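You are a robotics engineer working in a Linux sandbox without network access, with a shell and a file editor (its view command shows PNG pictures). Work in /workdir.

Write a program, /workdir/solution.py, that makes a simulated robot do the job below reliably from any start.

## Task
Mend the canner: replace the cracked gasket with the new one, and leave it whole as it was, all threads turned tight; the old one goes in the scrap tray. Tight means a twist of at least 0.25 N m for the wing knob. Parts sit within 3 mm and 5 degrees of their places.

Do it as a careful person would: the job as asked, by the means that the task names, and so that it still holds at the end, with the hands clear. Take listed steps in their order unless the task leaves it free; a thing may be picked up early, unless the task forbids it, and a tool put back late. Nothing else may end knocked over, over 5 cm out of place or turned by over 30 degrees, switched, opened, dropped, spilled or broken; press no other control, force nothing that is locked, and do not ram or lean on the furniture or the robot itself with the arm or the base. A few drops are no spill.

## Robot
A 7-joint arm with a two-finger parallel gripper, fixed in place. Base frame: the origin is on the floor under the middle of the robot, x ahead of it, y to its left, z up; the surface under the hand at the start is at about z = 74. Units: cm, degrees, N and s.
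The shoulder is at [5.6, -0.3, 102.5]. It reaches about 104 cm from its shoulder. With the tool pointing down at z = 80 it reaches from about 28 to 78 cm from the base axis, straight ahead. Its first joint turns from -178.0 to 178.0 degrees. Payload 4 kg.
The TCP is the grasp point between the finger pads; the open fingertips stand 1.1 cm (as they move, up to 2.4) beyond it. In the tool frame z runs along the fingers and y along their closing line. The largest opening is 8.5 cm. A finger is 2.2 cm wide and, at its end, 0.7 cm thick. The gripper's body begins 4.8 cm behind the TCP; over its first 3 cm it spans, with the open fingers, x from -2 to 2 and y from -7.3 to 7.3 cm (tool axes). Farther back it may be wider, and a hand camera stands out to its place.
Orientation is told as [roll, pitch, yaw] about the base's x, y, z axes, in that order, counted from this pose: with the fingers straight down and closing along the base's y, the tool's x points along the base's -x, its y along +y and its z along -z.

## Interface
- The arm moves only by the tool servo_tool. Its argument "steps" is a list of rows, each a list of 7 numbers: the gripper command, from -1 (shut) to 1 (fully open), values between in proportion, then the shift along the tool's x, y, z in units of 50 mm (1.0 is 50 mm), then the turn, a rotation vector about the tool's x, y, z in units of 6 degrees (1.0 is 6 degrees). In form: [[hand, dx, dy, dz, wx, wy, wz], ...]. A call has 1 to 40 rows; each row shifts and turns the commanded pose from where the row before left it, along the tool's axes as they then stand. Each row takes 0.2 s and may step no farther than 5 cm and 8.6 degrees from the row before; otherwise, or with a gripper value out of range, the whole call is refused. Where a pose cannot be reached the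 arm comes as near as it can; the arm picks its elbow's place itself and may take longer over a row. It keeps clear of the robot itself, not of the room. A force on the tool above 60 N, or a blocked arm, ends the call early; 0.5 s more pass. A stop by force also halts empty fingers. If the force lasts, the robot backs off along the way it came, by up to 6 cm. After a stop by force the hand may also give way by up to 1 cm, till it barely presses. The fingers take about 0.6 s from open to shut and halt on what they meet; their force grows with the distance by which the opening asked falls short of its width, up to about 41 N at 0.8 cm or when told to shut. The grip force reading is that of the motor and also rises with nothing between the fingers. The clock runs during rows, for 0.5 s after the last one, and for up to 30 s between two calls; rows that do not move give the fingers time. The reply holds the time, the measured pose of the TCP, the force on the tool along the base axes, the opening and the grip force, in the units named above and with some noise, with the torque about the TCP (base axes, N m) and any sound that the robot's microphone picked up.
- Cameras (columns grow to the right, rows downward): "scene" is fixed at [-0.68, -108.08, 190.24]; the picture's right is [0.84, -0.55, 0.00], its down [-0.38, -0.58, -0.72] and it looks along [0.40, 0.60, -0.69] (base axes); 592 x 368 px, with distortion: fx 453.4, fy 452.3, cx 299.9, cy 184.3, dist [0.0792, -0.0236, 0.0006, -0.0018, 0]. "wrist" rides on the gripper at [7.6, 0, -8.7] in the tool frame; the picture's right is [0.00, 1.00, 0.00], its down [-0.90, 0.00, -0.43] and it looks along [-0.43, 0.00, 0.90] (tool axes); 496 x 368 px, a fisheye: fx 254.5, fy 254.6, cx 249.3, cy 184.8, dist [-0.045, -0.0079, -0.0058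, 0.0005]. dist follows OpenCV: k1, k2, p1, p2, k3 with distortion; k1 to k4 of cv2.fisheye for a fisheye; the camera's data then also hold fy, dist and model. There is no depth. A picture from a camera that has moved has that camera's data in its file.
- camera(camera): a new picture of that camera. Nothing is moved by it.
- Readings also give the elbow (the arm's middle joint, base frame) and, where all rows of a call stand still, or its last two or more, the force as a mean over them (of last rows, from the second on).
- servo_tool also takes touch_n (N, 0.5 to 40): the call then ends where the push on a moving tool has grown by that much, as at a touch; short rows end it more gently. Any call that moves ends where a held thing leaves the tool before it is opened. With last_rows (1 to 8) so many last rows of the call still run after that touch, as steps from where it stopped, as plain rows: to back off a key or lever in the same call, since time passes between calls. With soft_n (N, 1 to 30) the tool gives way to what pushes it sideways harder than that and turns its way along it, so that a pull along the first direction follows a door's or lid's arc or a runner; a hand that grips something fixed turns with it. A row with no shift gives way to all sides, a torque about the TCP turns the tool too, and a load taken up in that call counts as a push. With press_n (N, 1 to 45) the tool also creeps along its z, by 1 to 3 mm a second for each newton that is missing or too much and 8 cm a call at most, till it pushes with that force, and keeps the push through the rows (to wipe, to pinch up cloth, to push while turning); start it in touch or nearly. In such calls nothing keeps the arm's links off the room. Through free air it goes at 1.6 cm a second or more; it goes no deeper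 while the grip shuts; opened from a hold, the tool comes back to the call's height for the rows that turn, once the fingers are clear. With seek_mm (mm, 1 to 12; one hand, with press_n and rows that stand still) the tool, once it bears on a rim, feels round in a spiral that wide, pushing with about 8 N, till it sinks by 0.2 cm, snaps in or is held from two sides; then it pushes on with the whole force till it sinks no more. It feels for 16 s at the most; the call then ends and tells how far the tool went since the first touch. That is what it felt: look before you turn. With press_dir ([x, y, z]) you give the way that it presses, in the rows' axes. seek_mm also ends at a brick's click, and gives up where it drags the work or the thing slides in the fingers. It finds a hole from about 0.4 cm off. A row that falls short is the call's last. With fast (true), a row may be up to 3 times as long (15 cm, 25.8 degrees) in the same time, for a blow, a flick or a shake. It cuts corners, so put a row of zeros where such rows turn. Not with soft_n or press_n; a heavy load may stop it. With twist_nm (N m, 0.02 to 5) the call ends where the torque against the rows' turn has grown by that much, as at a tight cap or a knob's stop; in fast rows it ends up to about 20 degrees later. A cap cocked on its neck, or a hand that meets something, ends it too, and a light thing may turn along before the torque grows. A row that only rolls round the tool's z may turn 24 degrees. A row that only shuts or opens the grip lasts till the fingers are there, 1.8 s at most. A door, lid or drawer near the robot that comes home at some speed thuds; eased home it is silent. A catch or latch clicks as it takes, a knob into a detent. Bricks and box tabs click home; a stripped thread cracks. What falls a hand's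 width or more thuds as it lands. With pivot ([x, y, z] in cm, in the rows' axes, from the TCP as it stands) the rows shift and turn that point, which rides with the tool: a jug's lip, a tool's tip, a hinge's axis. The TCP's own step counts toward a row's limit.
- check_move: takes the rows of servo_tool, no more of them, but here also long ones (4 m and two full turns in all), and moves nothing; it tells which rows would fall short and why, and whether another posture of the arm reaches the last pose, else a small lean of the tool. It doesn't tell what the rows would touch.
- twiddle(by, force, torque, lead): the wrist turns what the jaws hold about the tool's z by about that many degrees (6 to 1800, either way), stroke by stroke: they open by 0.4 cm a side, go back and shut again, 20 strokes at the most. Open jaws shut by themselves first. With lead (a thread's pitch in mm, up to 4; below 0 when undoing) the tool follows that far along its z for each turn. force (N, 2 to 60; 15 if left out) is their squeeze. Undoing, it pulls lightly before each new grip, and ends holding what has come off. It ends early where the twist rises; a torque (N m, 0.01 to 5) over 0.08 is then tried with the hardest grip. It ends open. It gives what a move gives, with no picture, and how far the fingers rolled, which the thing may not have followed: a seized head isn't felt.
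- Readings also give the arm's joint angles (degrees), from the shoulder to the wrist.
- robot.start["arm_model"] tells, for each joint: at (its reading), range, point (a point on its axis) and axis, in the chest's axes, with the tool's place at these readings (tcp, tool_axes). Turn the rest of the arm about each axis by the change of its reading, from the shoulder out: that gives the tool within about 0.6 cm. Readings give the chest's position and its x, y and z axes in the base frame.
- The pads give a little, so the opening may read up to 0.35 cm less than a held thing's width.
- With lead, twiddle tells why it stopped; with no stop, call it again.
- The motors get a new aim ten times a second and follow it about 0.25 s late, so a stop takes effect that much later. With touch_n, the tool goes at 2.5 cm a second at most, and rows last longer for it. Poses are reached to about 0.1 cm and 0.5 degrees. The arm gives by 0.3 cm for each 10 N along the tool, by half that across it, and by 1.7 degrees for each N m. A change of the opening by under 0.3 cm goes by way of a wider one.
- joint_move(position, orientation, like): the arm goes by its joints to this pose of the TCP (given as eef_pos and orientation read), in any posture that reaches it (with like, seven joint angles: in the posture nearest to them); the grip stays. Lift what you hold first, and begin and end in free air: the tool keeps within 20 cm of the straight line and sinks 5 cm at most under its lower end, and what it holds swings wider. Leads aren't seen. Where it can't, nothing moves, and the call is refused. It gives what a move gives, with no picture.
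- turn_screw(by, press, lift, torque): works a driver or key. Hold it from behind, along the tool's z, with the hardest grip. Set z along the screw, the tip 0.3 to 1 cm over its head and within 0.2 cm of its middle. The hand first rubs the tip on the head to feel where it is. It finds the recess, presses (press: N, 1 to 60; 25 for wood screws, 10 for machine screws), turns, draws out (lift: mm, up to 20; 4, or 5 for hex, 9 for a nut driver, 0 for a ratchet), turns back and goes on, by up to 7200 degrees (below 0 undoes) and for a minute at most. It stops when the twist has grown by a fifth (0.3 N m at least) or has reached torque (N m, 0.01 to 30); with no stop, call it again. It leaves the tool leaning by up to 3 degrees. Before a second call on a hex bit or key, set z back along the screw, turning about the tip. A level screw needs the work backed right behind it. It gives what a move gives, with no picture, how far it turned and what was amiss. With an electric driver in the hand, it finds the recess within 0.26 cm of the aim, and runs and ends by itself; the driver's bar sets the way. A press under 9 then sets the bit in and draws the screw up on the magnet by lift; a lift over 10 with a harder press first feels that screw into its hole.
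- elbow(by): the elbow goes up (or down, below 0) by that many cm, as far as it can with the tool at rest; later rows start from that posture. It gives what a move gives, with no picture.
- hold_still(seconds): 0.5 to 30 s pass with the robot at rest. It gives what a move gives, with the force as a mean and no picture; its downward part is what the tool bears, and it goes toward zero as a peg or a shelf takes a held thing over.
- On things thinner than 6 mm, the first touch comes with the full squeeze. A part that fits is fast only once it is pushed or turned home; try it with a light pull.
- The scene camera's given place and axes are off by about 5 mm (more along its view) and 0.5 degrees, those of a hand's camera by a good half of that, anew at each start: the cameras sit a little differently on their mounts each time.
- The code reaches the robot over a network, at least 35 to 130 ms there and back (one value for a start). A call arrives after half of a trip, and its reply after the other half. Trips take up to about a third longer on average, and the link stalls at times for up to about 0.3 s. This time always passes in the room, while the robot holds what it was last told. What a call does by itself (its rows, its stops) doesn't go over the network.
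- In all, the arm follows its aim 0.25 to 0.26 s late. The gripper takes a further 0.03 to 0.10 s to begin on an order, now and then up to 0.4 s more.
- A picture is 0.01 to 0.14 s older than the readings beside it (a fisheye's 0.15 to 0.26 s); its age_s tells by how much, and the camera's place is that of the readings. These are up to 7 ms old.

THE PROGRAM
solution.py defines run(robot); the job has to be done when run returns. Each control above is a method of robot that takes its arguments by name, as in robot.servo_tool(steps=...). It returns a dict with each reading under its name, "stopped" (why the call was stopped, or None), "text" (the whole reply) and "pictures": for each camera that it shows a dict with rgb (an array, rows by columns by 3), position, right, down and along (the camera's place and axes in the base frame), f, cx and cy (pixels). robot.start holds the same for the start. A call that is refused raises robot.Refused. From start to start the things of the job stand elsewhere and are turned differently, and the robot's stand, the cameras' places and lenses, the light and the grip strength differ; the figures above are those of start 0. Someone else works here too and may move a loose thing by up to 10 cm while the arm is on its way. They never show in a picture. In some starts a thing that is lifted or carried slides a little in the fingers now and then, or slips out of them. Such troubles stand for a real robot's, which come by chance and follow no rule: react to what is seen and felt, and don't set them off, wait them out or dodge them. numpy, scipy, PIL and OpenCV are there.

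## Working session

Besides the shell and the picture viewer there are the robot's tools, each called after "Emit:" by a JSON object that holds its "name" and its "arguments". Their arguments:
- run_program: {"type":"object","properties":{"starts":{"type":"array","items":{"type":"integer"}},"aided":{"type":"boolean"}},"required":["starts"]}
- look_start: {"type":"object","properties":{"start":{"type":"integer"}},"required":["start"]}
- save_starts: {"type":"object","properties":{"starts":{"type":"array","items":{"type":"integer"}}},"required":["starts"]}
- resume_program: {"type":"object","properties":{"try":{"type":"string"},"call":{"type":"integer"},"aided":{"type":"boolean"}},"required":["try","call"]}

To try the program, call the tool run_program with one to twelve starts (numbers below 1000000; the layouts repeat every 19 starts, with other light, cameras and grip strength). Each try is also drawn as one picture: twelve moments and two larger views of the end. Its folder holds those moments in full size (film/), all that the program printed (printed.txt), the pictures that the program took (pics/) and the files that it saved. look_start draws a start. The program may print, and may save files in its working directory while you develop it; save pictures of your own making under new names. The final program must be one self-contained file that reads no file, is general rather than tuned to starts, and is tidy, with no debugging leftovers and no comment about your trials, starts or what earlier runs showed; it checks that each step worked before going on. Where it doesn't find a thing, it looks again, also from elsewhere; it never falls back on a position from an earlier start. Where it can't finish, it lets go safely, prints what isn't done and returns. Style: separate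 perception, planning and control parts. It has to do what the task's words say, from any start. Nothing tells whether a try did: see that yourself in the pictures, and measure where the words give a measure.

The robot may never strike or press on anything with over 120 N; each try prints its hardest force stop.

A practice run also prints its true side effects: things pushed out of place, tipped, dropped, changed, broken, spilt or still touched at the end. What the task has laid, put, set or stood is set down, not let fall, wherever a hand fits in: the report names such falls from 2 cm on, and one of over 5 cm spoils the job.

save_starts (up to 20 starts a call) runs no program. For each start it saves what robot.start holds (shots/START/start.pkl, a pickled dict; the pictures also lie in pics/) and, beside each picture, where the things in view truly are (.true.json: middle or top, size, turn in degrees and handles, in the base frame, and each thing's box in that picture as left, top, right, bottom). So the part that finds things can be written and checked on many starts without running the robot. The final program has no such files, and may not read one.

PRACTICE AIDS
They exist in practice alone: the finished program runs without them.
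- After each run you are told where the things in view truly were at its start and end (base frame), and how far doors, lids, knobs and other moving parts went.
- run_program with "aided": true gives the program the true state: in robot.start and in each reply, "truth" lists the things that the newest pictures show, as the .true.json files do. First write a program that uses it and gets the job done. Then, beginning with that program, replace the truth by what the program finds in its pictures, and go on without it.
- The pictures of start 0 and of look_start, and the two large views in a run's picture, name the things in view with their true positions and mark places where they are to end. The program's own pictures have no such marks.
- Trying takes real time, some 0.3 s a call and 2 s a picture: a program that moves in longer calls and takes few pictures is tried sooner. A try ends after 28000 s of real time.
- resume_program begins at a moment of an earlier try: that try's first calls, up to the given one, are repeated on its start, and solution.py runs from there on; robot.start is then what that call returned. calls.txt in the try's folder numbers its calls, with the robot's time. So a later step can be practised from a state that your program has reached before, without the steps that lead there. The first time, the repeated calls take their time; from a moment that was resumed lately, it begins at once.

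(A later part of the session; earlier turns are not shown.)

```bash
cd /workdir && cat build.sh && wc -l src/*.py tmp/trace.py && cat src/a_common.py src/b_view.py src/c_fit.py
```

```text
#!/bin/bash
# build.sh [dev [extra file]]
cd /workdir
cat src/[a-z]_*.py > solution.py
if [ "$1" = dev ]; then cat tmp/trace.py >> solution.py; [ -n "$2" ] && cat "$2" >> solution.py; fi
python3 -c "import ast,sys; ast.parse(open('solution.py').read())" && wc -l solution.py
  147 src/a_common.py
  125 src/b_view.py
  123 src/c_fit.py
  237 src/d_things.py
  295 src/e_plan.py
  133 src/f_arm.py
  193 src/g_bench.py
   98 src/h_knobs.py
  254 src/i_job.py
   95 tmp/trace.py
 1700 total
"""Replaces the cracked gasket of a pressure canner.

The canner is drawn within reach by its handle, the three wing knobs are run off,
the lid is set aside and the gaskets are exchanged. Then it is all put together
again, tightened by feel, and the canner is slid back to where it stood.

Lengths are in cm and angles in degrees. A pose is [x, y, z, yaw, lean_x, lean_y]
in the base frame: a turn about z, followed by a lean given as a rotation vector.
"""
import copy
import itertools
from collections import namedtuple
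from contextlib import contextmanager
from functools import partial

import cv2
import numpy as np
from scipy.spatial.transform import Rotation

# =============================================================================
# Dimensions and geometry
# =============================================================================

TABLE = 74.0

RIM_HEIGHT = 13.5           # the pot's rim above the table
POT_RADIUS = 11.8
STUD_CIRCLE = 13.4
STUD_ANGLES = (90, 210, 330)  # counted from the lid's handle
STUD_HEIGHT = 3.1           # above the rim

RING_INNER, RING_OUTER, RING_HEIGHT = 10.3, 11.3, 1.2
RING_RADIUS = (RING_INNER + RING_OUTER) / 2

FLANGE_RADIUS, FLANGE_HEIGHT = 11.8, 0.9
HANDLE_HEIGHT, HANDLE_WIDTH = 8.5, 2.2

HUB_RADIUS, HUB_HEIGHT = 1.2, 1.2
WING_REACH, KNOB_HEIGHT = 2.5, 2.8
PITCH = 0.15

TRAY_HALF, TRAY_FLOOR, TRAY_HEIGHT = 13.5, 0.4, 2.2

RIM = TABLE + RIM_HEIGHT
LID_SEAT = RIM + RING_HEIGHT
KNOB_SEAT = LID_SEAT + FLANGE_HEIGHT
STUD_TOP = RIM + STUD_HEIGHT

# Height of the TCP over a thing's foot when the thing is taken.
LID_GRIP, RING_GRIP, KNOB_GRIP = 7.05, 2.7, 2.75

UP = np.array([0.0, 0.0, 1.0])
TOOL_DOWN = np.diag([-1.0, 1.0, -1.0])


class Trouble(Exception):
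    """A step of the job can't be brought to its end."""


class Dropped(Exception):
    """What was held has left the fingers."""


def attempts(count, failure):
    """Counts the tries at something, and gives up after the last."""
    yield from range(count)
    raise Trouble(failure)


def wrap(angle, period=360):
    return (angle + period / 2) % period - period / 2


def heading(angle):
    """Level unit vectors at the given angles."""
    a = np.radians(angle)
    return np.stack([np.cos(a), np.sin(a), np.zeros_like(a)], -1)


def bearing(vector):
    return np.degrees(np.arctan2(vector[..., 1], vector[..., 0]))


def gap(a, b):
    """Level distance between points or poses."""
    return np.linalg.norm(np.asarray(a)[..., :2] - np.asarray(b)[..., :2], axis=-1)


def pose_at(place, z, yaw=0.0):
    return np.array([place[0], place[1], z, yaw, 0.0, 0.0])


def raised(pose, dz):
    return pose + np.array([0, 0, dz, 0, 0, 0])


def turned(pose, angle):
    return pose + np.array([0, 0, 0, angle, 0, 0])


def rotation(vector):
    return cv2.Rodrigues(np.radians(np.asarray(vector, float)))[0]


def axes_of(pose):
    return rotation([pose[4], pose[5], 0]) @ rotation([0, 0, pose[3]])


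def pose_of(position, axes, yaw_near):
    yaw = np.degrees(np.arctan2(axes[1, 0] - axes[0, 1], axes[0, 0] + axes[1, 1]))
    lean = Rotation.from_matrix(axes @ rotation([0, 0, -yaw])).as_rotvec(degrees=True)
    return np.array([*position, yaw_near + wrap(yaw - yaw_near), lean[0], lean[1]])


def placed(pose, points):
    """Points of a thing's own frame, in the base frame."""
    return np.asarray(points, float) @ axes_of(pose).T + pose[:3]


def shifted(pose, step):
    """A pose after a step that is given in its own frame."""
    return pose_of(placed(pose, step[:3]), axes_of(pose) @ axes_of(step), pose[3] + step[3])


def carried(thing, hand_before, hand_after):
    """The pose of a thing that has moved along with the hand."""
    turn = axes_of(hand_after) @ axes_of(hand_before).T
    position = hand_after[:3] + turn @ (thing[:3] - hand_before[:3])
    return pose_of(position, turn @ axes_of(thing), thing[3] + hand_after[3] - hand_before[3])


def studs_of(canner):
    return [canner[:3] + STUD_CIRCLE * heading(canner[3] + a) for a in STUD_ANGLES]


def box(xs, ys, zs):
    return np.array(list(itertools.product(xs, ys, zs)), float)


def circle(radius, z, count):
    return radius * heading(np.arange(count) * 360 / count) + z * UP


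def fingertip_depth(opening):
    """How far the fingertips stand beyond the TCP."""
    return 2.37 - 1.27 * (opening / 8.5) ** 2


# =============================================================================
# Perception: pictures
# =============================================================================

def ramp(value, low, high):
    return np.clip((value - low) / (high - low), 0, 1).astype(np.float32)


def finger_shapes(opening):
    """Convex pieces, in the tool frame, that enclose the gripper."""
    half, tip = opening / 2, fingertip_depth(opening)
    shapes = [box((-3, 3), (-4, 4), (-9, -5.5))]
    for side in (-1, 1):
        pad = box((-1.3, 1.3), (half - 0.1, half + 1.0), (tip + 0.2, tip - 4))
        joint = box((-1.6, 1.6), (half - 0.1, half + 2.9), (tip - 3.9, tip - 5.5))
        root = box((-2.1, 2.1), (0.6, half / 2 + 5.8), (-6.5,))
        shapes += [np.vstack(parts) * [1, side, 1] for parts in ((pad, joint[joint[:, 1] < half]), (joint, root))]
    return shapes


class Optics:
    """What is learnt about the hand camera in the course of a run."""

    def __init__(self):
        self.mount = np.zeros(6)                # shift and turn from the nominal place
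        self.gains = np.ones(3, np.float32)     # white balance

    def balance(self, views):
        """Sets the white balance so that the table top, the commonest colour, has a standard hue."""
        spots = box(np.arange(30, 60), np.arange(-30, 30), (TABLE,))
        colours = np.vstack([v.sample(v.raw, spots)[v.shows(spots)] for v in views]) + 6
        hue = np.log(colours[:, [0, 2]] / colours[:, [1]])
        typical = np.median(hue, axis=0)
        typical = np.median(hue[np.abs(hue - typical).max(axis=1) < 0.12], axis=0)
        red, blue = np.exp(np.array([-0.15, 0.10]) - typical)
        self.gains = np.array([red, 1, blue], np.float32)


class View:
    """One picture of the hand camera, with the means to relate it to the base frame."""

    def __init__(self, picture, optics, hand, opening):
        self.optics, self.hand, self.opening = optics, hand, opening
        self.raw = np.asarray(picture["rgb"], np.float32)
        self.nominal_place = np.array(picture["position"], float)
        axes = np.array([picture["right"], picture["down"], picture["along"]], float)
        self.nominal_axes = Rotation.from_matrix(axes).as_matrix()
        self.focal = np.array([picture["f"], picture.get("fy", picture["f"])])
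        self.centre = np.array([picture["cx"], picture["cy"]])
        self.distortion = np.array(picture["dist"], float)[:4]
        self.clear = self._clear_pixels()
        self._maps = {}

    @property
    def place(self):
        return self.nominal_place + self.optics.mount[:3] @ self.nominal_axes

    def project(self, points, mount=None):
        mount = self.optics.mount if mount is None else mount
        q = ((points - self.nominal_place) @ self.nominal_axes.T - mount[:3]) @ rotation(mount[3:])
        off_axis = np.hypot(q[..., 0], q[..., 1]) + 1e-9
        angle = np.minimum(np.arctan2(off_axis, q[..., 2]), 1.4)
        bent = angle * np.polyval([*self.distortion[::-1], 1], angle ** 2)
        return q[..., :2] * (bent / off_axis)[..., None] * self.focal + self.centre

    def silhouette(self, shapes, corner=(0, 0), size=None, zoom=1):
        """Mask of convex shapes, given in the base frame, within a window of the picture."""
        mask = np.zeros(size or self.raw.shape[:2], np.uint8)
        for shape in shapes:
            pixels = np.round((self.project(shape) - corner) * zoom * 16).astype(np.int32)
            cv2.fillConvexPoly(mask, cv2.convexHull(pixels), 1, shift=4)
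        return mask

    def _clear_pixels(self):
        """The pixels that show the room rather than the gripper or the lens's dark corners."""
        rows, columns = np.indices(self.raw.shape[:2])
        lit = np.hypot(columns - self.centre[0], rows - self.centre[1]) < 0.97 * self.focal[0]
        lit[:2] = lit[-2:] = lit[:, :2] = lit[:, -2:] = False
        fingers = self.silhouette([placed(self.hand, s @ TOOL_DOWN) for s in finger_shapes(self.opening)])
        return (lit & (cv2.dilate(fingers, np.ones((7, 7), np.uint8)) == 0)).astype(np.float32)

    @staticmethod
    def read(image, pixels):
        grid = pixels.astype(np.float32).reshape(-1, pixels.shape[-2], 2)
        values = cv2.remap(image, grid, None, cv2.INTER_LINEAR)
        return values.reshape(pixels.shape[:-1] + image.shape[2:])

    def sample(self, image, points):
        return self.read(image, self.project(points))

    def shows(self, points):
        return self.sample(self.clear, points) > 0.99

    def map(self, name):
        """The balanced colours, or how well each pixel fits a class of colour (0 to 1)."""
        if not self._maps:
            rgb = self.raw * self.optics.gains
            soft = cv2.GaussianBlur(rgb, (0, 0), 0.8)
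            r, g, b = np.log(soft + 6).transpose(2, 0, 1)
            light = soft.mean(axis=2)
            usual = np.clip(np.median(light[self.clear > 0]), 70, 130)
            dark = ramp(light / usual, 0.62, 0.38)
            red = ramp(r - g, 0.12, 0.45) * ramp(g - b, 0.42, 0.27)
            yellow = ramp(g - b, 0.35, 0.65) * ramp(r - g, 0.36, 0.26)
            blue = ramp(b - r, 0.06, 0.16) * ramp(light / usual, 0.2, 0.3)
            grey = (1 - blue) * ramp(r - b, 0.45, 0.25)
            self._maps = dict(rgb=rgb, dark=dark, red=red, yellow=yellow, blue=blue, grey=grey,
                              metal=grey * (1 - dark), pale=g + 1.5 * np.abs(b - r),
                              knob=np.maximum(grey * ramp(light / usual, 1.0, 0.75), ramp(light / usual, 0.42, 0.3)))
        return self._maps[name]


def grid_of(x_range, y_range, cell):
    """The points of a level raster, indexed [x, y]."""
    return np.stack(np.meshgrid(np.arange(*x_range, cell), np.arange(*y_range, cell), 0.0, indexing="ij"), -1)[:, :, 0]


def top_view(views, name, grid, z):
    """A colour class as it lies in a level plane, from -1 to 1, and 0 where no view shows it."""
    points = grid + z * UP
    seen = np.array([v.sample(v.clear, points) for v in views])
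    values = np.array([v.sample(v.map(name), points) for v in views])
    return ((2 * values - 1) * seen).sum(axis=0) / np.maximum(seen.sum(axis=0), 1)


# =============================================================================
# Perception: finding things by their pattern and fitting their outlines
# =============================================================================

# Points of a thing, all at one height, where a colour class is expected (or isn't, if weight < 0).
Patch = namedtuple("Patch", "name points weight")
# Points of a thing's upper edge, their outward normals, and the height of the wall below them.
Outline = namedtuple("Outline", "points normals wall")
Fit = namedtuple("Fit", "pose support spread")


def search(views, pattern, z, centre, reach, yaws=(0,), cell=0.4, taken=()):
    """The best pose for a pattern within reach of a centre, and its score (at most 1).

    taken lists discs (x, y, radius) in which it isn't sought.
    """
    half = int(max(gap(p.points, (0, 0)).max() for p in pattern) / cell) + 2
    span = reach + half * cell
    grid = grid_of((centre[0] - span, centre[0] + span), (centre[1] - span, centre[1] + span), cell)
    layers = [top_view(views, p.name, grid, z + p.points[0, 2]) for p in pattern]
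    places = grid[half:-half, half:-half]
    allowed = np.all([gap(places, centre) <= reach] + [gap(places, disc) > disc[2] for disc in taken], axis=0)
    best = (-2.0, None)
    for yaw in yaws:
        score = 0
        for patch, layer in zip(pattern, layers):
            cells = np.round(placed(pose_at((0, 0), 0, yaw), patch.points)[:, :2] / cell).astype(int) + half
            kernel = np.zeros((2 * half + 1, 2 * half + 1), np.float32)
            np.add.at(kernel, tuple(cells.T), patch.weight / len(cells))
            score = score + cv2.matchTemplate(layer, kernel, cv2.TM_CCORR)
        score = np.where(allowed, score / sum(abs(p.weight) for p in pattern), -1)
        peak = np.unravel_index(score.argmax(), score.shape)
        if score[peak] > best[0]:
            best = (score[peak], pose_at(places[peak], z, yaw))
    return best[1], best[0]


def steps_along(profiles, width=3):
    """Means just before and just after each sample of the profiles."""
    total = np.cumsum(profiles, axis=1)
    means = (total[:, width:] - total[:, :-width]) / width
    return means[:, :-width], means[:, width:]


def metal_edge(view, pixels):
    """Strength of a step from bare metal to anything else."""
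    inner, outer = steps_along(view.read(view.map("rgb"), pixels))
    light = inner.mean(axis=-1)
    change = outer - inner
    step = np.hypot(change.mean(axis=-1), 1.5 * (change[..., 2] - change[..., 0]))
    neutral = ramp(np.abs(np.log((inner[..., 2] + 6) / (inner[..., 0] + 6))), 0.24, 0.14)
    before, after = steps_along(view.read(view.map("metal"), pixels), 3)
    return step / (light + 40) * neutral * ramp(light, 35, 60) * (0.25 + ramp(before - after, 0, 0.3))


def class_edge(name):
    """Strength of a step out of a colour class."""
    def strength(view, pixels):
        inner, outer = steps_along(view.read(cv2.GaussianBlur(view.map(name), (0, 0), 1.0), pixels))
        return inner - outer
    return strength


def match_edges(view, outline, pose, reach, edge):
    """Looks across the outline for edges. Returns model points, found pixels and directions."""
    world = placed(pose, outline.points)
    normals = outline.normals @ axes_of(pose).T
    sight = view.place - world
    wall_shows = (sight * normals).sum(axis=1) > 0.03 * sight[:, 2]
    points = outline.points - np.outer(wall_shows, UP) * (outline.wall or 0)
    world = placed(pose, points)
    pixels = view.project(world)
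    along = view.project(world + 0.05 * np.cross(normals, UP)) - pixels
    across = np.stack([along[:, 1], -along[:, 0]], -1) / np.linalg.norm(along, axis=1)[:, None]
    scale = ((view.project(world + 0.05 * normals) - pixels) * across).sum(axis=1) / 0.05
    across *= np.sign(scale)[:, None]
    limit = np.clip(np.abs(scale) * reach, 1.5, 20)
    offsets = np.arange(-np.ceil(limit.max()) - 2, np.ceil(limit.max()) + 2.1, 0.5)
    lines = pixels[:, None] + offsets[:, None] * across[:, None]
    sideways = across[:, None, ::-1] * [1, -1]
    strength = np.mean([edge(view, lines + s * sideways) for s in (-1, 0, 1)], axis=0)
    shifts = offsets[3:-3] + 0.25
    usable = (view.read(view.clear, lines)[:, 3:-3] > 0.99) & (np.abs(shifts) <= limit[:, None])
    strength = np.where(usable, strength * np.exp(-0.3 * (shifts / limit[:, None]) ** 2), 0)
    peak = np.clip(strength.argmax(axis=1), 1, len(shifts) - 2)
    left, top, right = (strength[np.arange(len(peak)), peak + k] for k in (-1, 0, 1))
    shift = shifts[peak] + np.clip(0.25 * (right - left) / np.maximum(2 * top - left - right, 1e-6), -0.5, 0.5)
    sought = view.shows(world) & (~wall_shows | (outline.wall is not None))
    found = sought & (top > 0.04) & (left > 0) & (right > 0)
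    return points[found], (pixels + shift[:, None] * across)[found], across[found], sought.sum()


def fit_outline(views, outline, edge, guess, doubt, reaches=(0.9, 0.5, 0.25), mount_doubt=np.zeros(6)):
    """Fits a pose to the edges in the views. doubt is how far each figure of the guess may be off.

    With mount_doubt the camera's mount is fitted as well, and updated.
    """
    optics = views[0].optics
    prior = np.concatenate([guess, optics.mount])
    scale = np.concatenate([doubt, mount_doubt])
    free = np.flatnonzero(scale)
    state = prior.copy()
    for reach in reaches:
        matches = [match_edges(v, outline, state[:6], reach, edge) for v in views]

        def errors(x):
            return np.concatenate([((v.project(placed(x[:6], points), x[6:]) - pixels) * across).sum(axis=1)
                                   for v, (points, pixels, across, _) in zip(views, matches)])

        for tolerance in np.array([10, 5, 3, 3, 3]) * max(reach, 0.2):
            error = errors(state)
            slopes = np.stack([(errors(state + 1e-3 * np.eye(12)[i]) - error) / 1e-3 for i in free], -1)
            weight = 1 / (1 + (error / tolerance) ** 2) ** 2
            normal = slopes.T @ (slopes * weight[:, None]) + np.diag(scale[free] ** -2.0)
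            pull = slopes.T @ (weight * error) + (state - prior)[free] / scale[free] ** 2
            state[free] -= np.linalg.solve(normal, pull)
        optics.mount = state[6:].copy()
    spread = np.zeros(12)
    spread[free] = np.sqrt(np.diag(np.linalg.inv(normal)))
    support = (np.abs(errors(state)) < 1.2).sum() / max(sum(m[3] for m in matches), 30)
    return Fit(state[:6], support, spread[:6])
```

```bash
cd /workdir && cat src/d_things.py
```

```text
# =============================================================================
# Perception: what the things of the job look like
# =============================================================================

def about_studs(points):
    """The same points at each stud; x counts outward from the stud."""
    points = np.asarray(points, float) + [STUD_CIRCLE, 0, 0]
    return np.vstack([placed(pose_at((0, 0), 0, a), points) for a in STUD_ANGLES])


def between_lugs(points, margin):
    distance = np.min([np.abs(wrap(bearing(points) - a)) for a in STUD_ANGLES], axis=0)
    return points[distance > margin]


def lug_outline(radius, taper, z):
    """Points and normals of three tapered, round-ended lugs."""
    normals = heading(np.linspace(taper - 90, 90 - taper, 15))
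    points = radius * normals
    for side, length in itertools.product((-1, 1), (0.3, 0.6, 0.9, 1.2, 1.5)):
        normal = heading(side * (90 - taper))
        points = np.vstack([points, radius * normal + length * heading(side * (180 - taper))])
        normals = np.vstack([normals, normal])
    return about_studs(points + z * UP), about_studs(normals) - about_studs(0 * normals)


def lid_outline():
    rim = between_lugs(circle(FLANGE_RADIUS, FLANGE_HEIGHT, 120), 13)
    points, normals = lug_outline(1.5, 15.0, FLANGE_HEIGHT)
    return Outline(np.vstack([rim, points]), np.vstack([heading(bearing(rim)), normals]), None)


def lugged_pattern(radius, z):
    beside_lugs = [(0, 2.9, z), (0, -2.9, z), (2.3, 0, z), (1.6, 1.9, z), (1.6, -1.9, z)]
    return [Patch("blue", circle(radius - 0.7, z, 60), -1.0),
            Patch("blue", between_lugs(circle(radius + 1.0, z, 60), 16), 1.0),
            Patch("blue", about_studs(circle(0.9, z, 8)), -0.7),
            Patch("blue", about_studs(beside_lugs), 0.4)]


def ring_pattern(name):
    return [Patch(name, circle(RING_RADIUS + offset, 0.7 * RING_HEIGHT, 90), weight)
            for offset, weight in ((0, 1.0), (1.7, -0.5), (-1.7, -0.5))]


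def square(half, z, count):
    """Points along the sides of a square, short of its corners, and their outward normals."""
    side = box((half,), np.linspace(-0.8, 0.8, count) * half, (z,))
    turns = [pose_at((0, 0), 0, a) for a in (0, 90, 180, 270)]
    return np.vstack([placed(t, side) for t in turns]), np.repeat(heading([t[3] for t in turns]), count, axis=0)


def knob_shapes():
    """The hub and the two wings."""
    hub = np.vstack([circle(HUB_RADIUS, z, 16) for z in (0, HUB_HEIGHT)])
    profile = np.vstack([circle(0.9, 0, 12)[:, :2] + [WING_REACH - 0.9, KNOB_HEIGHT - 0.9], [0.8, HUB_HEIGHT]])
    wing = np.array([(x, y, z) for x, z in profile for y in (-0.27, 0.27)])
    return [hub, wing, wing * [-1, 1, 1]]


LID_OUTLINE = lid_outline()
POT_OUTLINE = Outline(*lug_outline(1.37, 17.7, 0.0), None)
RING_OUTLINE = Outline(np.vstack([circle(r, RING_HEIGHT, 120) for r in (RING_OUTER, RING_INNER)]),
                       np.vstack([circle(r, 0, 120) for r in (1, -1)]), RING_HEIGHT)
TRAY_OUTLINE = Outline(*square(TRAY_HALF, TRAY_HEIGHT, 20), TRAY_HEIGHT)
KNOB_SHAPES = knob_shapes()
COLOURS = {"new gasket": "red", "old gasket": "grey"}

LID_PATTERN = lugged_pattern(FLANGE_RADIUS, FLANGE_HEIGHT) + [
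    Patch("dark", box(np.linspace(-4, 4, 9), (-0.5, 0.5), (HANDLE_HEIGHT,)), 0.7),
    Patch("metal", box(np.linspace(-4, 4, 9), (-5, -7), (2.0,)), 0.4)]
POT_PATTERN = lugged_pattern(POT_RADIUS, 0.0)
TRAY_PATTERN = [Patch("yellow", square(TRAY_HALF + offset, TRAY_HEIGHT / 2, 15)[0], weight)
                for offset, weight in ((-1.2, 1.0), (-7.0, 0.5), (1.4, -1.0))]
KNOB_PATTERN = [Patch("knob", np.vstack([circle(r, HUB_HEIGHT, 8) for r in (0.4, 0.8)]), 1.0),
                Patch("knob", circle(3.6, HUB_HEIGHT, 24), -1.0)]


def slopes_of(image):
    return np.dstack([cv2.Sobel(image, cv2.CV_32F, 1, 0), cv2.Sobel(image, cv2.CV_32F, 0, 1)]) / 8


class KnobWindow:
    """The part of a view around a knob, enlarged, for comparing with a knob's silhouette."""

    def __init__(self, view, pose):
        middle = placed(pose, [0, 0, KNOB_HEIGHT / 2])
        self.view = view
        self.scale = view.focal[0] / np.linalg.norm(middle - view.place)
        self.zoom = 24 / self.scale
        self.corner = view.project(middle) - 5 * self.scale
        warp = self.zoom * np.column_stack([np.eye(2), -self.corner])
        self.clear, colour, pale = (cv2.warpAffine(image, warp, (240, 240), borderMode=cv2.BORDER_REPLICATE)
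                                    for image in (view.clear, view.map("knob"), view.map("pale")))
        self.colour = colour * self.clear
        slopes = slopes_of(cv2.GaussianBlur(pale, (0, 0), 1.2))
        self.slopes = slopes * (self.clear / (np.linalg.norm(slopes, axis=2) + 0.03))[..., None]

    def match(self, pose):
        """How well a knob at this pose accounts for the colours and edges (at most 1)."""
        mask = self.view.silhouette([placed(pose, s) for s in KNOB_SHAPES], self.corner, (240, 240), self.zoom)
        halo = cv2.dilate(mask, np.ones((13, 13), np.uint8)) > mask
        inside = mask > 0
        area = max(self.clear[inside].sum(), 0.4 * inside.sum(), 1)
        border = slopes_of(cv2.GaussianBlur(mask.astype(np.float32), (0, 0), 1.0))
        length = np.hypot(border[..., 0], border[..., 1])
        edges = -(border * self.slopes).sum() / max((length * self.clear).sum(), 0.4 * length.sum(), 1)
        return 0.3 * (self.colour[inside].sum() - self.colour[halo].sum()) / area + 0.7 * edges


def fit_knob(views, guesses, moves):
    """Takes the best of the guesses and improves it by ever smaller steps along the given moves."""
    windows = [KnobWindow(v, guesses[0]) for v in views]

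    def quality(candidate):
        return np.mean([w.match(candidate) for w in windows])

    pose = max(guesses, key=quality)
    best = quality(pose)
    for scale in (1, 1, 0.5, 0.5, 0.25, 0.25, 0.12):
        for move, step in itertools.product(moves, (scale, -scale)):
            for _ in range(4):
                trial = shifted(pose, step * move)
                score = quality(trial)
                if score <= best:
                    break
                pose, best = trial, score
    return pose, best


def fit_upright_knob(views, place, doubt):
    """The pose of a knob that stands within doubt of a place, turned any way."""
    offsets = np.arange(-doubt, doubt + 0.01, 0.3)
    guesses = [pose_at(place[:2] + shift[:2], place[2], yaw)
               for shift in box(offsets, offsets, (0,)) for yaw in range(0, 180, 10)]
    return fit_knob(views, guesses, np.diag([0.2, 0.2, 0, 5, 0, 0])[[0, 1, 3]])


# =============================================================================
# Perception: where the things are. Each finder returns a pose, or None.
# =============================================================================

def search_levels(views, pattern, near, reach, levels, yaws=(0,)):
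    cell = 0.4 if reach < 20 else 0.6
    return max((search(views, pattern, z, near, reach, yaws, cell) for z in levels), key=lambda found: found[1])


def find_lid(views, near, reach, levels=(LID_SEAT, TABLE)):
    guess, score = search_levels(views, LID_PATTERN, near, reach, levels, near[3] + np.arange(-180, 180, 5))
    if score < 0.42:
        return None
    fit = fit_outline(views, LID_OUTLINE, metal_edge, guess, (1, 1, 0, 4, 0, 0), (0.9, 0.6, 0.4, 0.25))
    return fit.pose if fit.support > 0.25 else None


def find_open_pot(views, near, reach):
    guess, score = search_levels(views, POT_PATTERN, near, reach, (RIM,), near[3] + np.arange(-56, 57, 4))
    if score < 0.45:
        return None
    fit = fit_outline(views, POT_OUTLINE, metal_edge, guess, (1, 1, 0, 4, 0, 0), (0.8, 0.5, 0.3, 0.2))
    return fit.pose if fit.support > 0.3 else None


def find_gasket(colour, views, near, reach, levels=(TABLE, RIM)):
    guess, score = search_levels(views, ring_pattern(colour), near, reach, levels)
    if score < 0.4:
        return None
    fit = fit_outline(views, RING_OUTLINE, class_edge(colour), guess, (1, 1, 0, 0, 0, 0))
    return fit.pose if fit.support > 0.25 else None


def find_tray(views, near, reach):
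    guess, score = search_levels(views, TRAY_PATTERN, near, reach, (TABLE,), np.arange(0, 90, 6))
    if score < 0.45:
        return None
    fit = fit_outline(views, TRAY_OUTLINE, class_edge("yellow"), guess, (1, 1, 0, 4, 0, 0), (1.2, 0.7, 0.4))
    return fit.pose if fit.support > 0.25 else guess


def find_loose_knob(views, near, reach, taken=()):
    taken = list(taken)
    for _ in range(4):
        guess, score = search(views, KNOB_PATTERN, TABLE, near, reach, cell=0.25, taken=taken)
        if score < 0.45:
            return None
        nearest = min((v for v in views if v.shows(guess[None, :3])[0]), key=lambda v: gap(v.place, guess), default=views[0])
        pose, match = fit_upright_knob([nearest], guess, 0.6)
        if match > 0.45:
            return pose
        taken.append((guess[0], guess[1], 2.0))
    return None


def find_knob_on_stud(view, stud):
    pose, match = fit_upright_knob([view], stud, 0.3)
    return pose if match > 0.4 else None


def find_held(name, view, expected):
    """The pose of the thing in the fingers."""
    if name.endswith("knob"):
        along_wings = np.eye(6)[0]
        guesses = [shifted(expected, shift * along_wings) for shift in np.arange(-0.9, 1.0, 0.15)]
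        pose, match = fit_knob([view], [expected] + guesses, [0.15 * along_wings, 4 * np.eye(6)[3]])
        return pose if match > 0.4 else None
    if name == "lid":
        fit = fit_outline([view], LID_OUTLINE, metal_edge, expected, (0.5, 0.5, 0.2, 1, 1, 1), (0.9, 0.6, 0.4, 0.25))
    else:
        fit = fit_outline([view], RING_OUTLINE, class_edge(COLOURS[name]), expected, (0.5, 0.5, 0.2, 0, 2, 2))
    return fit.pose if fit.support > 0.3 else None


def calibrate_camera(views, lid):
    """Fits the camera's mount to views of the lid from several sides. Returns the lid's pose."""
    return fit_outline(views, LID_OUTLINE, metal_edge, lid, (1, 1, 0, 4, 0, 0), (0.9, 0.7, 0.5, 0.3, 0.2, 0.2),
                       np.array([0.3, 0.3, 0.3, 0.4, 0.4, 0.4])).pose


def bare_table(views, grid, canner, flat_things):
    """Which points of a 1 cm grid are table top with nothing on it but the things of the job.

    flat_things lists the discs (x, y, radius) that the gasket and the tray cover.
    """
    points = grid + TABLE * UP
    body = placed(canner, np.vstack([circle(r, z, 24) for r, z in ((12.5, -RIM_HEIGHT), (16, -4), (16, 5), (9, 10))]))
    shown = np.array([v.sample(v.clear, points) > 0.5 for v in views])
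    blue = np.array([v.sample(v.map("blue"), points) > 0.4 for v in views])
    hidden = np.array([v.sample(v.silhouette([body]), points) > 0 for v in views])
    bare = (shown & blue).any(axis=0) | (shown.any(axis=0) & (hidden | ~shown).all(axis=0))
    for x, y, radius in flat_things:
        bare |= gap(grid, (x, y)) < radius + 1.5
    bare = cv2.morphologyEx(bare.astype(np.uint8), cv2.MORPH_CLOSE, np.ones((3, 3), np.uint8))
    bare = cv2.morphologyEx(bare, cv2.MORPH_OPEN, np.ones((7, 7), np.uint8))
    _, parts, sizes, _ = cv2.connectedComponentsWithStats(bare, connectivity=4)
    return parts == 1 + sizes[1:, cv2.CC_STAT_AREA].argmax()
```

```bash
cd /workdir && cat src/e_plan.py src/f_arm.py
```

```text
# =============================================================================
# Planning: reach, free room, places and ways
# =============================================================================

SHOULDER = np.array([5.8, 0.0, 102.5])
ARM_REACH, WRIST_HEIGHT, NEAREST = 72.0, 30.0, 29.0
TALL = TABLE + 28       # what stands on the table and isn't part of the job may be this high

# Things as sets of upright discs: x, y, radius, bottom and top in the thing's own frame.
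LUG_PLACES = about_studs([[0, 0, 0]])[:, :2]
LID_DISCS = np.array([[0, 0, FLANGE_RADIUS, 0, 1], [0, 0, 9.5, 0, 4], [0, 0, 8.3, 0, HANDLE_HEIGHT]]
                     + [[x, y, 1.8, 0, 1] for x, y in LUG_PLACES])
POT_DISCS = np.array([[0, 0, POT_RADIUS, -RIM_HEIGHT, RING_HEIGHT]]
                     + [[x, y, 2.5, -2, 5] for x, y in LUG_PLACES]
                     + [[x, y, 2.6, -5, 0] for x, y, _ in box((-12, 12), (-2, 2), (0,))])
RING_DISCS = np.array([[0, 0, RING_OUTER, 0, RING_HEIGHT]])
KNOB_DISCS = np.array([[0, 0, WING_REACH, 0, KNOB_HEIGHT]])
TRAY_DISCS = np.array([[x, y, 3.2, 0, TRAY_HEIGHT] for x, y, _ in box(*[np.linspace(-10.8, 10.8, 5)] * 2, (0,))])
HAND_DISCS = np.array([[0, 0, 3.0, -2.4, 60], [0, 0, 5.2, 2.0, 60], [0, 5.3, 2.6, 4.5, 60],
                       [0, -5.3, 2.6, 4.5, 60], [-7.8, 0, 4.0, 6.5, 60]])
DISCS = dict(pot=POT_DISCS, lid=LID_DISCS, gasket=RING_DISCS, knob=KNOB_DISCS, tray=TRAY_DISCS, hand=HAND_DISCS)


def azimuth(place):
    return bearing(np.asarray(place)[..., :2] - SHOULDER[:2])


def facing(place, yaw, period=180, middle=180):
    """The equivalent yaw that is nearest to middle, counted from the arm's direction.

    At 180 the wrist joint is in the middle of its range and the camera on the far side of the hand.
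    """
    wanted = azimuth(place) + middle
    return wanted + wrap(yaw - wanted, period)


def overreach(pose):
    return np.linalg.norm(placed(pose, WRIST_HEIGHT * UP) - SHOULDER) - ARM_REACH


def in_reach(pose):
    return overreach(pose) <= 0 and gap(pose, SHOULDER) >= NEAREST


def leaning_out(pose):
    """The pose with the fingers leaning outward just as much as the arm needs to reach it."""
    step = np.concatenate([np.zeros(4), 0.5 * heading(azimuth(pose) - 90)[:2]])
    for _ in range(60):
        if overreach(pose) <= 0:
            break
        pose = pose + step
    return pose


def discs_at(kind, poses):
    """A thing's discs in the base frame, for one upright pose or an array of them."""
    own = DISCS[kind]
    poses = np.asarray(poses)[..., None, :]
    centres = poses[..., :2] + own[:, :1] * heading(poses[..., 3])[..., :2] + own[:, 1:2] * heading(poses[..., 3] + 90)[..., :2]
    return np.concatenate([centres, np.broadcast_to(own[:, 2:3], centres.shape[:-1] + (1,)), poses[..., 2:3] + own[:, 3:]], -1)


def line(start, end, stride=2.0):
    count = int(max(np.linalg.norm((end - start)[:3]) / stride, abs(end[3] - start[3]) / 10)) + 2
    return np.linspace(start, end, count)


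def kind_of(name):
    """A "new gasket" is a gasket, and a "first knob" a knob."""
    return name.split()[-1]


def shortfall(value, wanted):
    return np.maximum(wanted - value, 0)


def excess(value, limit):
    return np.maximum(value - limit, 0)


class Scene:
    """The table top and the things on it, as they were last seen."""

    def __init__(self, grid, bare, things):
        """bare tells for each point of the 1 cm grid whether it is table with no stranger on it."""
        self.grid, self.things = grid, things
        kernel = np.ones((5, 5), np.uint8)
        hull = cv2.convexHull(cv2.findNonZero(bare.astype(np.uint8)))
        top = cv2.erode(cv2.fillConvexPoly(np.zeros(bare.shape, np.uint8), hull, 1), kernel)
        strangers = cv2.dilate(cv2.morphologyEx(top & ~bare, cv2.MORPH_OPEN, kernel), kernel) & ~bare
        self._footing, self._strangers = (cv2.distanceTransform(m.astype(np.uint8), cv2.DIST_L2, 0) - 0.5
                                          for m in (bare, 1 - strangers))

    def imagining(self, changes):
        """A copy in which things stand elsewhere, or are gone (None)."""
        other = copy.copy(self)
        other.things = {name: pose for name, pose in {**self.things, **changes}.items() if pose is not None}
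        return other

    def _read(self, layer, places):
        cells = np.round(np.asarray(places)[..., :2] - self.grid[0, 0, :2]).astype(int)
        cells = np.clip(cells, 0, np.array(layer.shape) - 1)
        return layer[cells[..., 0], cells[..., 1]]

    def footing(self, places):
        """How far the bare table extends round each place."""
        return self._read(self._footing, places)

    def to_strangers(self, places):
        return self._read(self._strangers, places)

    def room(self, kind, poses, skip=(), headroom=1.0):
        """The clearance of a thing at each of the poses from all but the skipped things."""
        own = discs_at(kind, poses)
        clear = np.where(own[..., 3] < TALL, self.to_strangers(own) - own[..., 2], 99.0)
        for name, pose in self.things.items():
            if name not in skip:
                other = discs_at(kind_of(name), pose)
                apart = gap(own[..., None, :], other) - own[..., 2:3] - other[:, 2]
                level = (own[..., 3:4] < other[:, 4] + headroom) & (own[..., 4:5] + headroom > other[:, 3])
                clear = np.minimum(clear, np.where(level, apart, 99.0).min(axis=-1))
        return clear.min(axis=-1)

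    def places(self, z, yaws, distances, footing, spacing=2):
        """Upright poses over the table, within a range of distances from the shoulder."""
        points = self.grid[::spacing, ::spacing].reshape(-1, 3)
        distance = gap(points, SHOULDER)
        points = points[(distance >= distances[0]) & (distance <= distances[1]) & (self.footing(points) > footing)]
        return np.vstack([np.column_stack([points + z * UP, np.tile([yaw, 0, 0], (len(points), 1))]) for yaw in yaws])


def cheapest(poses, cost, fits):
    """The best of the fitting poses and its cost, or None at an infinite cost."""
    if not fits.any():
        return None, np.inf
    return poses[fits][cost[fits].argmin()], cost[fits].min()


def plan_rest(scene, name, yaws, near, spacing=1):
    """A free place on the table for the lid or a gasket, and its cost."""
    kind = kind_of(name)
    poses = scene.places(TABLE, yaws, (33, 66 if kind == "lid" else 72), 11.0, spacing)
    room = np.min([scene.room(kind, raised(poses, dz), (name,)) for dz in (0, RIM_HEIGHT - 1.5)], axis=0)
    cost = (0.1 * gap(poses, near) + 0.03 * np.abs(poses[:, 3] - near[3]) + 3 * shortfall(room, 3.5)
            + 1.5 * shortfall(scene.footing(poses), 14) + excess(gap(poses, SHOULDER), 62))
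    return cheapest(poses, cost, room > 1.0)


def plan_lid_rest(scene, spacing=1):
    pot = scene.things["pot"]
    return plan_rest(scene, "lid", pot[3] + np.array([0, -30, 30, 60]), pot, spacing)


def plan_knob_rest(scene, name, near):
    """A free place on the table for a knob, with its wings turned so that the hand fits in."""
    poses = scene.places(TABLE, (0, 45, 90, 135), (31, 66), 4.5)
    poses[:, 3] = facing(poses, poses[:, 3])
    room = np.minimum(scene.room("knob", poses, (name,)), scene.room("hand", raised(poses, KNOB_GRIP), (name,)))
    cost = 0.15 * gap(poses, near) + 2 * shortfall(room, 4.5) + shortfall(scene.footing(poses), 10)
    return cheapest(poses, cost, room > 1.0)[0]


def plan_slide(scene, goal):
    """Poses along which the canner can be slid to the goal, or None."""
    start, own = scene.things["pot"], ("pot", "lid")
    needed = min(1.5, scene.room("pot", np.array([start, goal]), own).min() - 0.4)
    offsets = np.arange(-12, 13, 4)
    for detour in sorted(box(offsets, offsets, (0,)), key=np.linalg.norm):
        via = (start + goal) / 2 + np.concatenate([detour, np.zeros(3)])
        poses = np.vstack([line(start, via), line(via, goal)])
        if (gap(via, SHOULDER) <= max(gap(start, SHOULDER), gap(goal, SHOULDER))
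                and scene.footing(poses).min() > 9 and scene.room("pot", poses, own).min() >= needed):
            return [via, goal]
    return None


def plan_work_place(scene):
    """A pose of the canner at which the hand can turn all three knobs and that leaves room for the lid."""
    home = scene.things["pot"]
    poses = scene.places(RIM, home[3] + np.arange(-60, 61, 20), (38, 60), 13.5)
    studs = discs_at("pot", poses)[:, 1:4]
    farthest, nearest = gap(studs, SHOULDER).max(axis=1), gap(studs, SHOULDER).min(axis=1)
    room, sweep = scene.room("pot", poses, ("pot", "lid")), scene.to_strangers(studs).min(axis=1)
    cost = (0.3 * gap(poses, home) + 0.08 * np.abs(poses[:, 3] - home[3]) + 2 * excess(farthest, 63.5)
            + 2 * shortfall(room, 3) + shortfall(sweep, 14) + shortfall(nearest, 35))
    open_ = (farthest < 66.5) & (nearest > 31) & (room > 1.2) & (sweep > 12)
    best, best_cost = None, np.inf
    while open_.any() and cost[open_].min() < best_cost:
        pose, own_cost = cheapest(poses, cost, open_)
        open_ &= (gap(poses, pose) > 2.1) | (np.abs(poses[:, 3] - pose[3]) > 21)
        total = own_cost + plan_lid_rest(scene.imagining({"pot": pose}), spacing=2)[1]
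        if total < best_cost and plan_slide(scene, pose):
            best, best_cost = pose, total
    return best


def plan_gasket_rest(scene):
    """A place for the new gasket that leaves a work place for the canner, or None."""
    name = "new gasket"
    work = plan_work_place(scene.imagining({name: None}))
    if work is None:
        return None
    lid = plan_lid_rest(scene.imagining({name: None, "pot": work}))[0]
    reserved = {"work pot": work, "passing pot": (work + scene.things["pot"]) / 2, "resting lid": lid}
    return plan_rest(scene.imagining(reserved), name, (0,), scene.things[name])[0]


def ring_grips(scene, name, ring):
    """The ways of holding a gasket at a pose across its cord, as poses of the hand, and their costs."""
    angles, sides = box(np.arange(0, 360, 10), (90, -90), (0,)).T[:2]
    places = placed(ring, RING_RADIUS * heading(angles - ring[3])) + RING_GRIP * UP
    hands = np.column_stack([places, facing(places, angles + sides, 360), 0 * angles, 0 * angles])
    under = [other for other in ("pot", "tray") if gap(scene.things[other], ring) < 6]
    room = scene.room("hand", hands, [name, *under], headroom=0)
    if "pot" in under:
        room = np.minimum(room, np.min([gap(hands, stud) for stud in studs_of(scene.things["pot"])], axis=0) - 5)
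    if "tray" in under:
        room = np.minimum(room, 1.5 + np.abs(wrap(angles - scene.things["tray"][3], 90)) / 20)
    wrist, distance = np.abs(hands[:, 3] - azimuth(hands) - 180), gap(hands, SHOULDER)
    possible = np.array([in_reach(raised(hand, 3)) for hand in hands]) & (wrist < 125) & (room > 0.3)
    cost = (0.02 * wrist + 0.1 * excess(wrist, 80) + 2 * shortfall(room, 3)
            + 0.5 * shortfall(distance, 34) + 0.5 * excess(distance, 60))
    return hands, np.where(possible, cost, np.inf)


def plan_gasket_move(scene, name, goal):
    """The hand's pose for taking a gasket, and the gasket's pose when it is laid down at the goal."""
    ring = scene.things[name]
    (takes, take_cost), (puts, put_cost) = ring_grips(scene, name, ring), ring_grips(scene, name, goal)
    turn = puts[:, 3] - takes[:, 3:4]
    same_side = np.indices(turn.shape).sum(axis=0) % 2 == 0
    cost = np.where(same_side, take_cost[:, None] + put_cost + 0.01 * np.abs(turn), np.inf)
    if np.isinf(cost.min()):
        raise Trouble(f"the hand can't get at the {name}")
    take, put = np.unravel_index(cost.argmin(), cost.shape)
    return takes[take], pose_at(goal, goal[2], ring[3] + turn[take, put])


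def plan_escape(scene, name, pose):
    """The least level shift that takes a lifted thing out from under the pot's lugs and handles."""
    shifts = np.array(sorted(box(np.arange(-8, 9), np.arange(-8, 9), (0,)), key=np.linalg.norm))
    shifts = np.hstack([shifts, np.zeros_like(shifts)])
    room = np.min([scene.room(kind_of(name), raised(pose, z - pose[2]) + shifts, (name,), headroom=0.5)
                   for z in (pose[2], RIM - 1.5)], axis=0)
    return shifts[np.argmax(np.minimum(room, 1.5))]


def plan_knob_grip(scene, name, knob):
    """The hand's pose for taking a loose knob by its hub."""
    hands = np.array([pose_at(knob, knob[2] + KNOB_GRIP, facing(knob, knob[3] + half + skew, 360))
                      for half in (0, 180) for skew in (0, -20, 20)])
    wrist = np.abs(hands[:, 3] - azimuth(knob) - 180)
    room = scene.room("hand", hands, (name,), headroom=0)
    cost = 0.01 * wrist + 0.2 * np.abs(wrap(hands[:, 3] - knob[3], 180)) + 8 * shortfall(room, 1.0)
    return hands[np.where(wrist < 140, cost, np.inf).argmin()]


def plan_handle_grip(lids):
    """The hand's poses for taking the lid's handle through a series of poses, with the wrist at ease."""
    hands = raised(np.array(lids), LID_GRIP)
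    options = [turned(hands, facing(hands[0], hands[0, 3] + half, 360) - hands[0, 3]) for half in (0, 180)]
    return min(options, key=lambda poses: np.abs(poses[:, 3] - azimuth(poses) - 180).max())


def plan_viewpoint(scene, place, z):
    """A pose of the hand over a place, at least so high, from which it can look with any yaw."""
    outward = max(NEAREST + 2 - gap(place, SHOULDER), 0) - excess(gap(place, SHOULDER), 70)
    pose = pose_at(place[:3] + outward * heading(azimuth(place)), z, azimuth(place) + 180)
    while scene.room("hand", np.array([turned(pose, a) for a in (-90, 0, 90)]), headroom=2.0).min() < 1.0:
        pose = raised(pose, 1.5)
    return pose


def plan_way(scene, start, end, load=None):
    """Poses that take the hand, and a load (name, pose at the start), over or round all things.

    The way goes up, across and down. Both ends are taken to be clear above.
    """
    skip = () if load is None else (load[0],)
    sideways = np.concatenate([heading(bearing(end - start) + 90), np.zeros(3)])
    lowest = max(start[2], end[2])
    options = itertools.product(np.arange(lowest, max(lowest + 1, TALL + 12), 2.0), (0, -5, 5, -10, 10, -16, 16))
    for z, detour in sorted(options, key=lambda option: option[0] + 0.4 * abs(option[1])):
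        first, last = raised(start, z - start[2]), raised(end, z - end[2])
        via = (first + last) / 2 + detour * sideways
        hands = np.vstack([line(first, via), line(via, last)])
        room = scene.room("hand", hands, skip, headroom=2.0).min()
        if load is not None:
            loads = np.array([carried(load[1], start, hand) for hand in hands])
            room = min(room, scene.room(kind_of(load[0]), loads, skip, headroom=2.0).min())
        if room > 1.5 and gap(hands, SHOULDER).min() >= min(NEAREST, gap(start, SHOULDER), gap(end, SHOULDER)) - 0.1:
            return [first, via, last, end] if detour else [first, last, end]
    raise Trouble("there is no free way for the hand")


# =============================================================================
# Control: the arm
# =============================================================================

ROWS_PER_CALL, SHIFT_UNIT, TURN_UNIT, FULL_OPENING = 40, 5.0, 6.0, 8.5
SHUT = 0.0


def tool_step(before, after):
    """The shift and the turn, along the tool's axes, from one pose to the next."""
    axes = axes_of(before) @ TOOL_DOWN
    turn = Rotation.from_matrix(axes.T @ axes_of(after) @ TOOL_DOWN).as_rotvec(degrees=True)
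    return axes.T @ (after - before)[:3], turn


class Motion:
    """Rows for servo_tool, built on from a commanded pose and opening."""

    def __init__(self, pose, opening):
        self.pose, self.opening = pose, opening
        self.rows, self.aims = [], []

    def step(self, pose):
        shift, turn = tool_step(self.pose, pose)
        row = np.concatenate([[2 * self.opening / FULL_OPENING - 1], shift / SHIFT_UNIT, turn / TURN_UNIT])
        self.rows.append(np.round(row, 6).tolist())
        self.aims.append((pose, self.opening))
        self.pose = pose
        return self

    def wait(self):
        return self.step(self.pose)

    def fingers(self, opening):
        self.opening = opening
        return self.wait()

    def roll(self, angle, per_row=22.5):
        count = int(np.ceil(abs(angle) / per_row - 1e-6))
        for _ in range(count):
            self.step(turned(self.pose, angle / count))
        return self

    def by(self, change, stride=0.5):
        """A short, even move."""
        count = max(1, int(np.ceil(np.linalg.norm(change[:3]) / stride)))
        for _ in range(count):
            self.step(self.pose + change / count)
        return self

    def up(self, dz, stride=0.5):
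        return self.by(raised(np.zeros(6), dz), stride)

    def to(self, pose, stride=4.0, turn=8.0):
        """A straight move that starts and ends gently; the hand leans where it couldn't reach upright."""
        change = leaning_out(pose) - self.pose
        if np.abs(np.delete(change, 3)).max() < 1e-3:
            return self.roll(change[3], 2.5 * turn)
        for count in itertools.count(max(1, int(np.linalg.norm(change[:3]) / stride))):
            lengths = np.array([0.5] + [1.0] * count + [0.5])
            poses = [leaning_out(self.pose + part * change) for part in np.cumsum(lengths) / lengths.sum()]
            steps = np.linalg.norm([tool_step(a, b) for a, b in zip([self.pose] + poses, poses)], axis=2)
            if (steps <= [stride, turn]).all():
                break
        for pose in poses:
            self.step(pose)
        return self


class Arm:
    """Runs motions and keeps the commanded pose (aim) and the latest readings."""

    def __init__(self, robot):
        self.robot, self.optics = robot, Optics()
        self._note(robot.start)
        self.aim, self.asked_opening = self.pose, min(self.opening, FULL_OPENING)

    def _note(self, reply):
        position = np.array(reply["eef_pos"], float)
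        axes = Rotation.from_euler("xyz", reply["orientation"], degrees=True).as_matrix()
        self.pose = pose_of(position, axes, azimuth(position) + 180 + reply["joint angles"][6])
        self.opening = reply["opening"]
        self.pull = -(reply.get("mean force") or reply["wrist_force"])[2]

    def motion(self):
        return Motion(self.aim, self.asked_opening)

    def run(self, motion, **options):
        """Carries out a motion. Tells whether it ended early on what the options ask for."""
        for first in range(0, len(motion.rows), ROWS_PER_CALL):
            rows = motion.rows[first:first + ROWS_PER_CALL]
            reply = self.robot.servo_tool(steps=rows, **options)
            self._note(reply)
            self.aim, self.asked_opening = motion.aims[first + len(rows) - 1]
            stopped = reply["stopped"] or ""
            if stopped or "press_n" in options:
                self.aim = self.pose
            if "left the tool" in stopped:
                raise Dropped()
            if "blocked" in stopped or "limit" in stopped:
                raise Trouble(f"the arm met something ({stopped})")
            if stopped:
                return True
        return False

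    def follow(self, poses, opening=None, stride=4.0, turn=8.0):
        motion = self.motion()
        if opening is not None:
            motion.opening = opening
        for pose in poses:
            if not np.allclose(leaning_out(pose), motion.pose, atol=0.02):
                motion.to(pose, stride, turn).wait()
        self.run(motion.wait())

    def settle(self, pose, tolerance=0.07, tries=3):
        """Takes out what friction in the joints leaves between the hand and a pose."""
        for _ in range(tries):
            error = pose - self.pose
            if np.linalg.norm(error[:3]) < tolerance and abs(error[3]) < 0.25:
                return
            self.run(self.motion().by(error * [0.7, 0.7, 0.7, 0.0, 0, 0] + turned(np.zeros(6), np.clip(error[3], -3, 3))))

    def fingers(self, opening):
        self.run(self.motion().fingers(opening))

    def lower(self, z, touch, stride=0.3):
        """Goes down to a height. Tells whether it touched something on the way."""
        return self.run(self.motion().up(z - self.pose[2], stride), touch_n=touch)

    def look(self):
        return View(self.robot.camera(camera="wrist")["pictures"]["wrist"], self.optics, self.pose, self.opening)
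```

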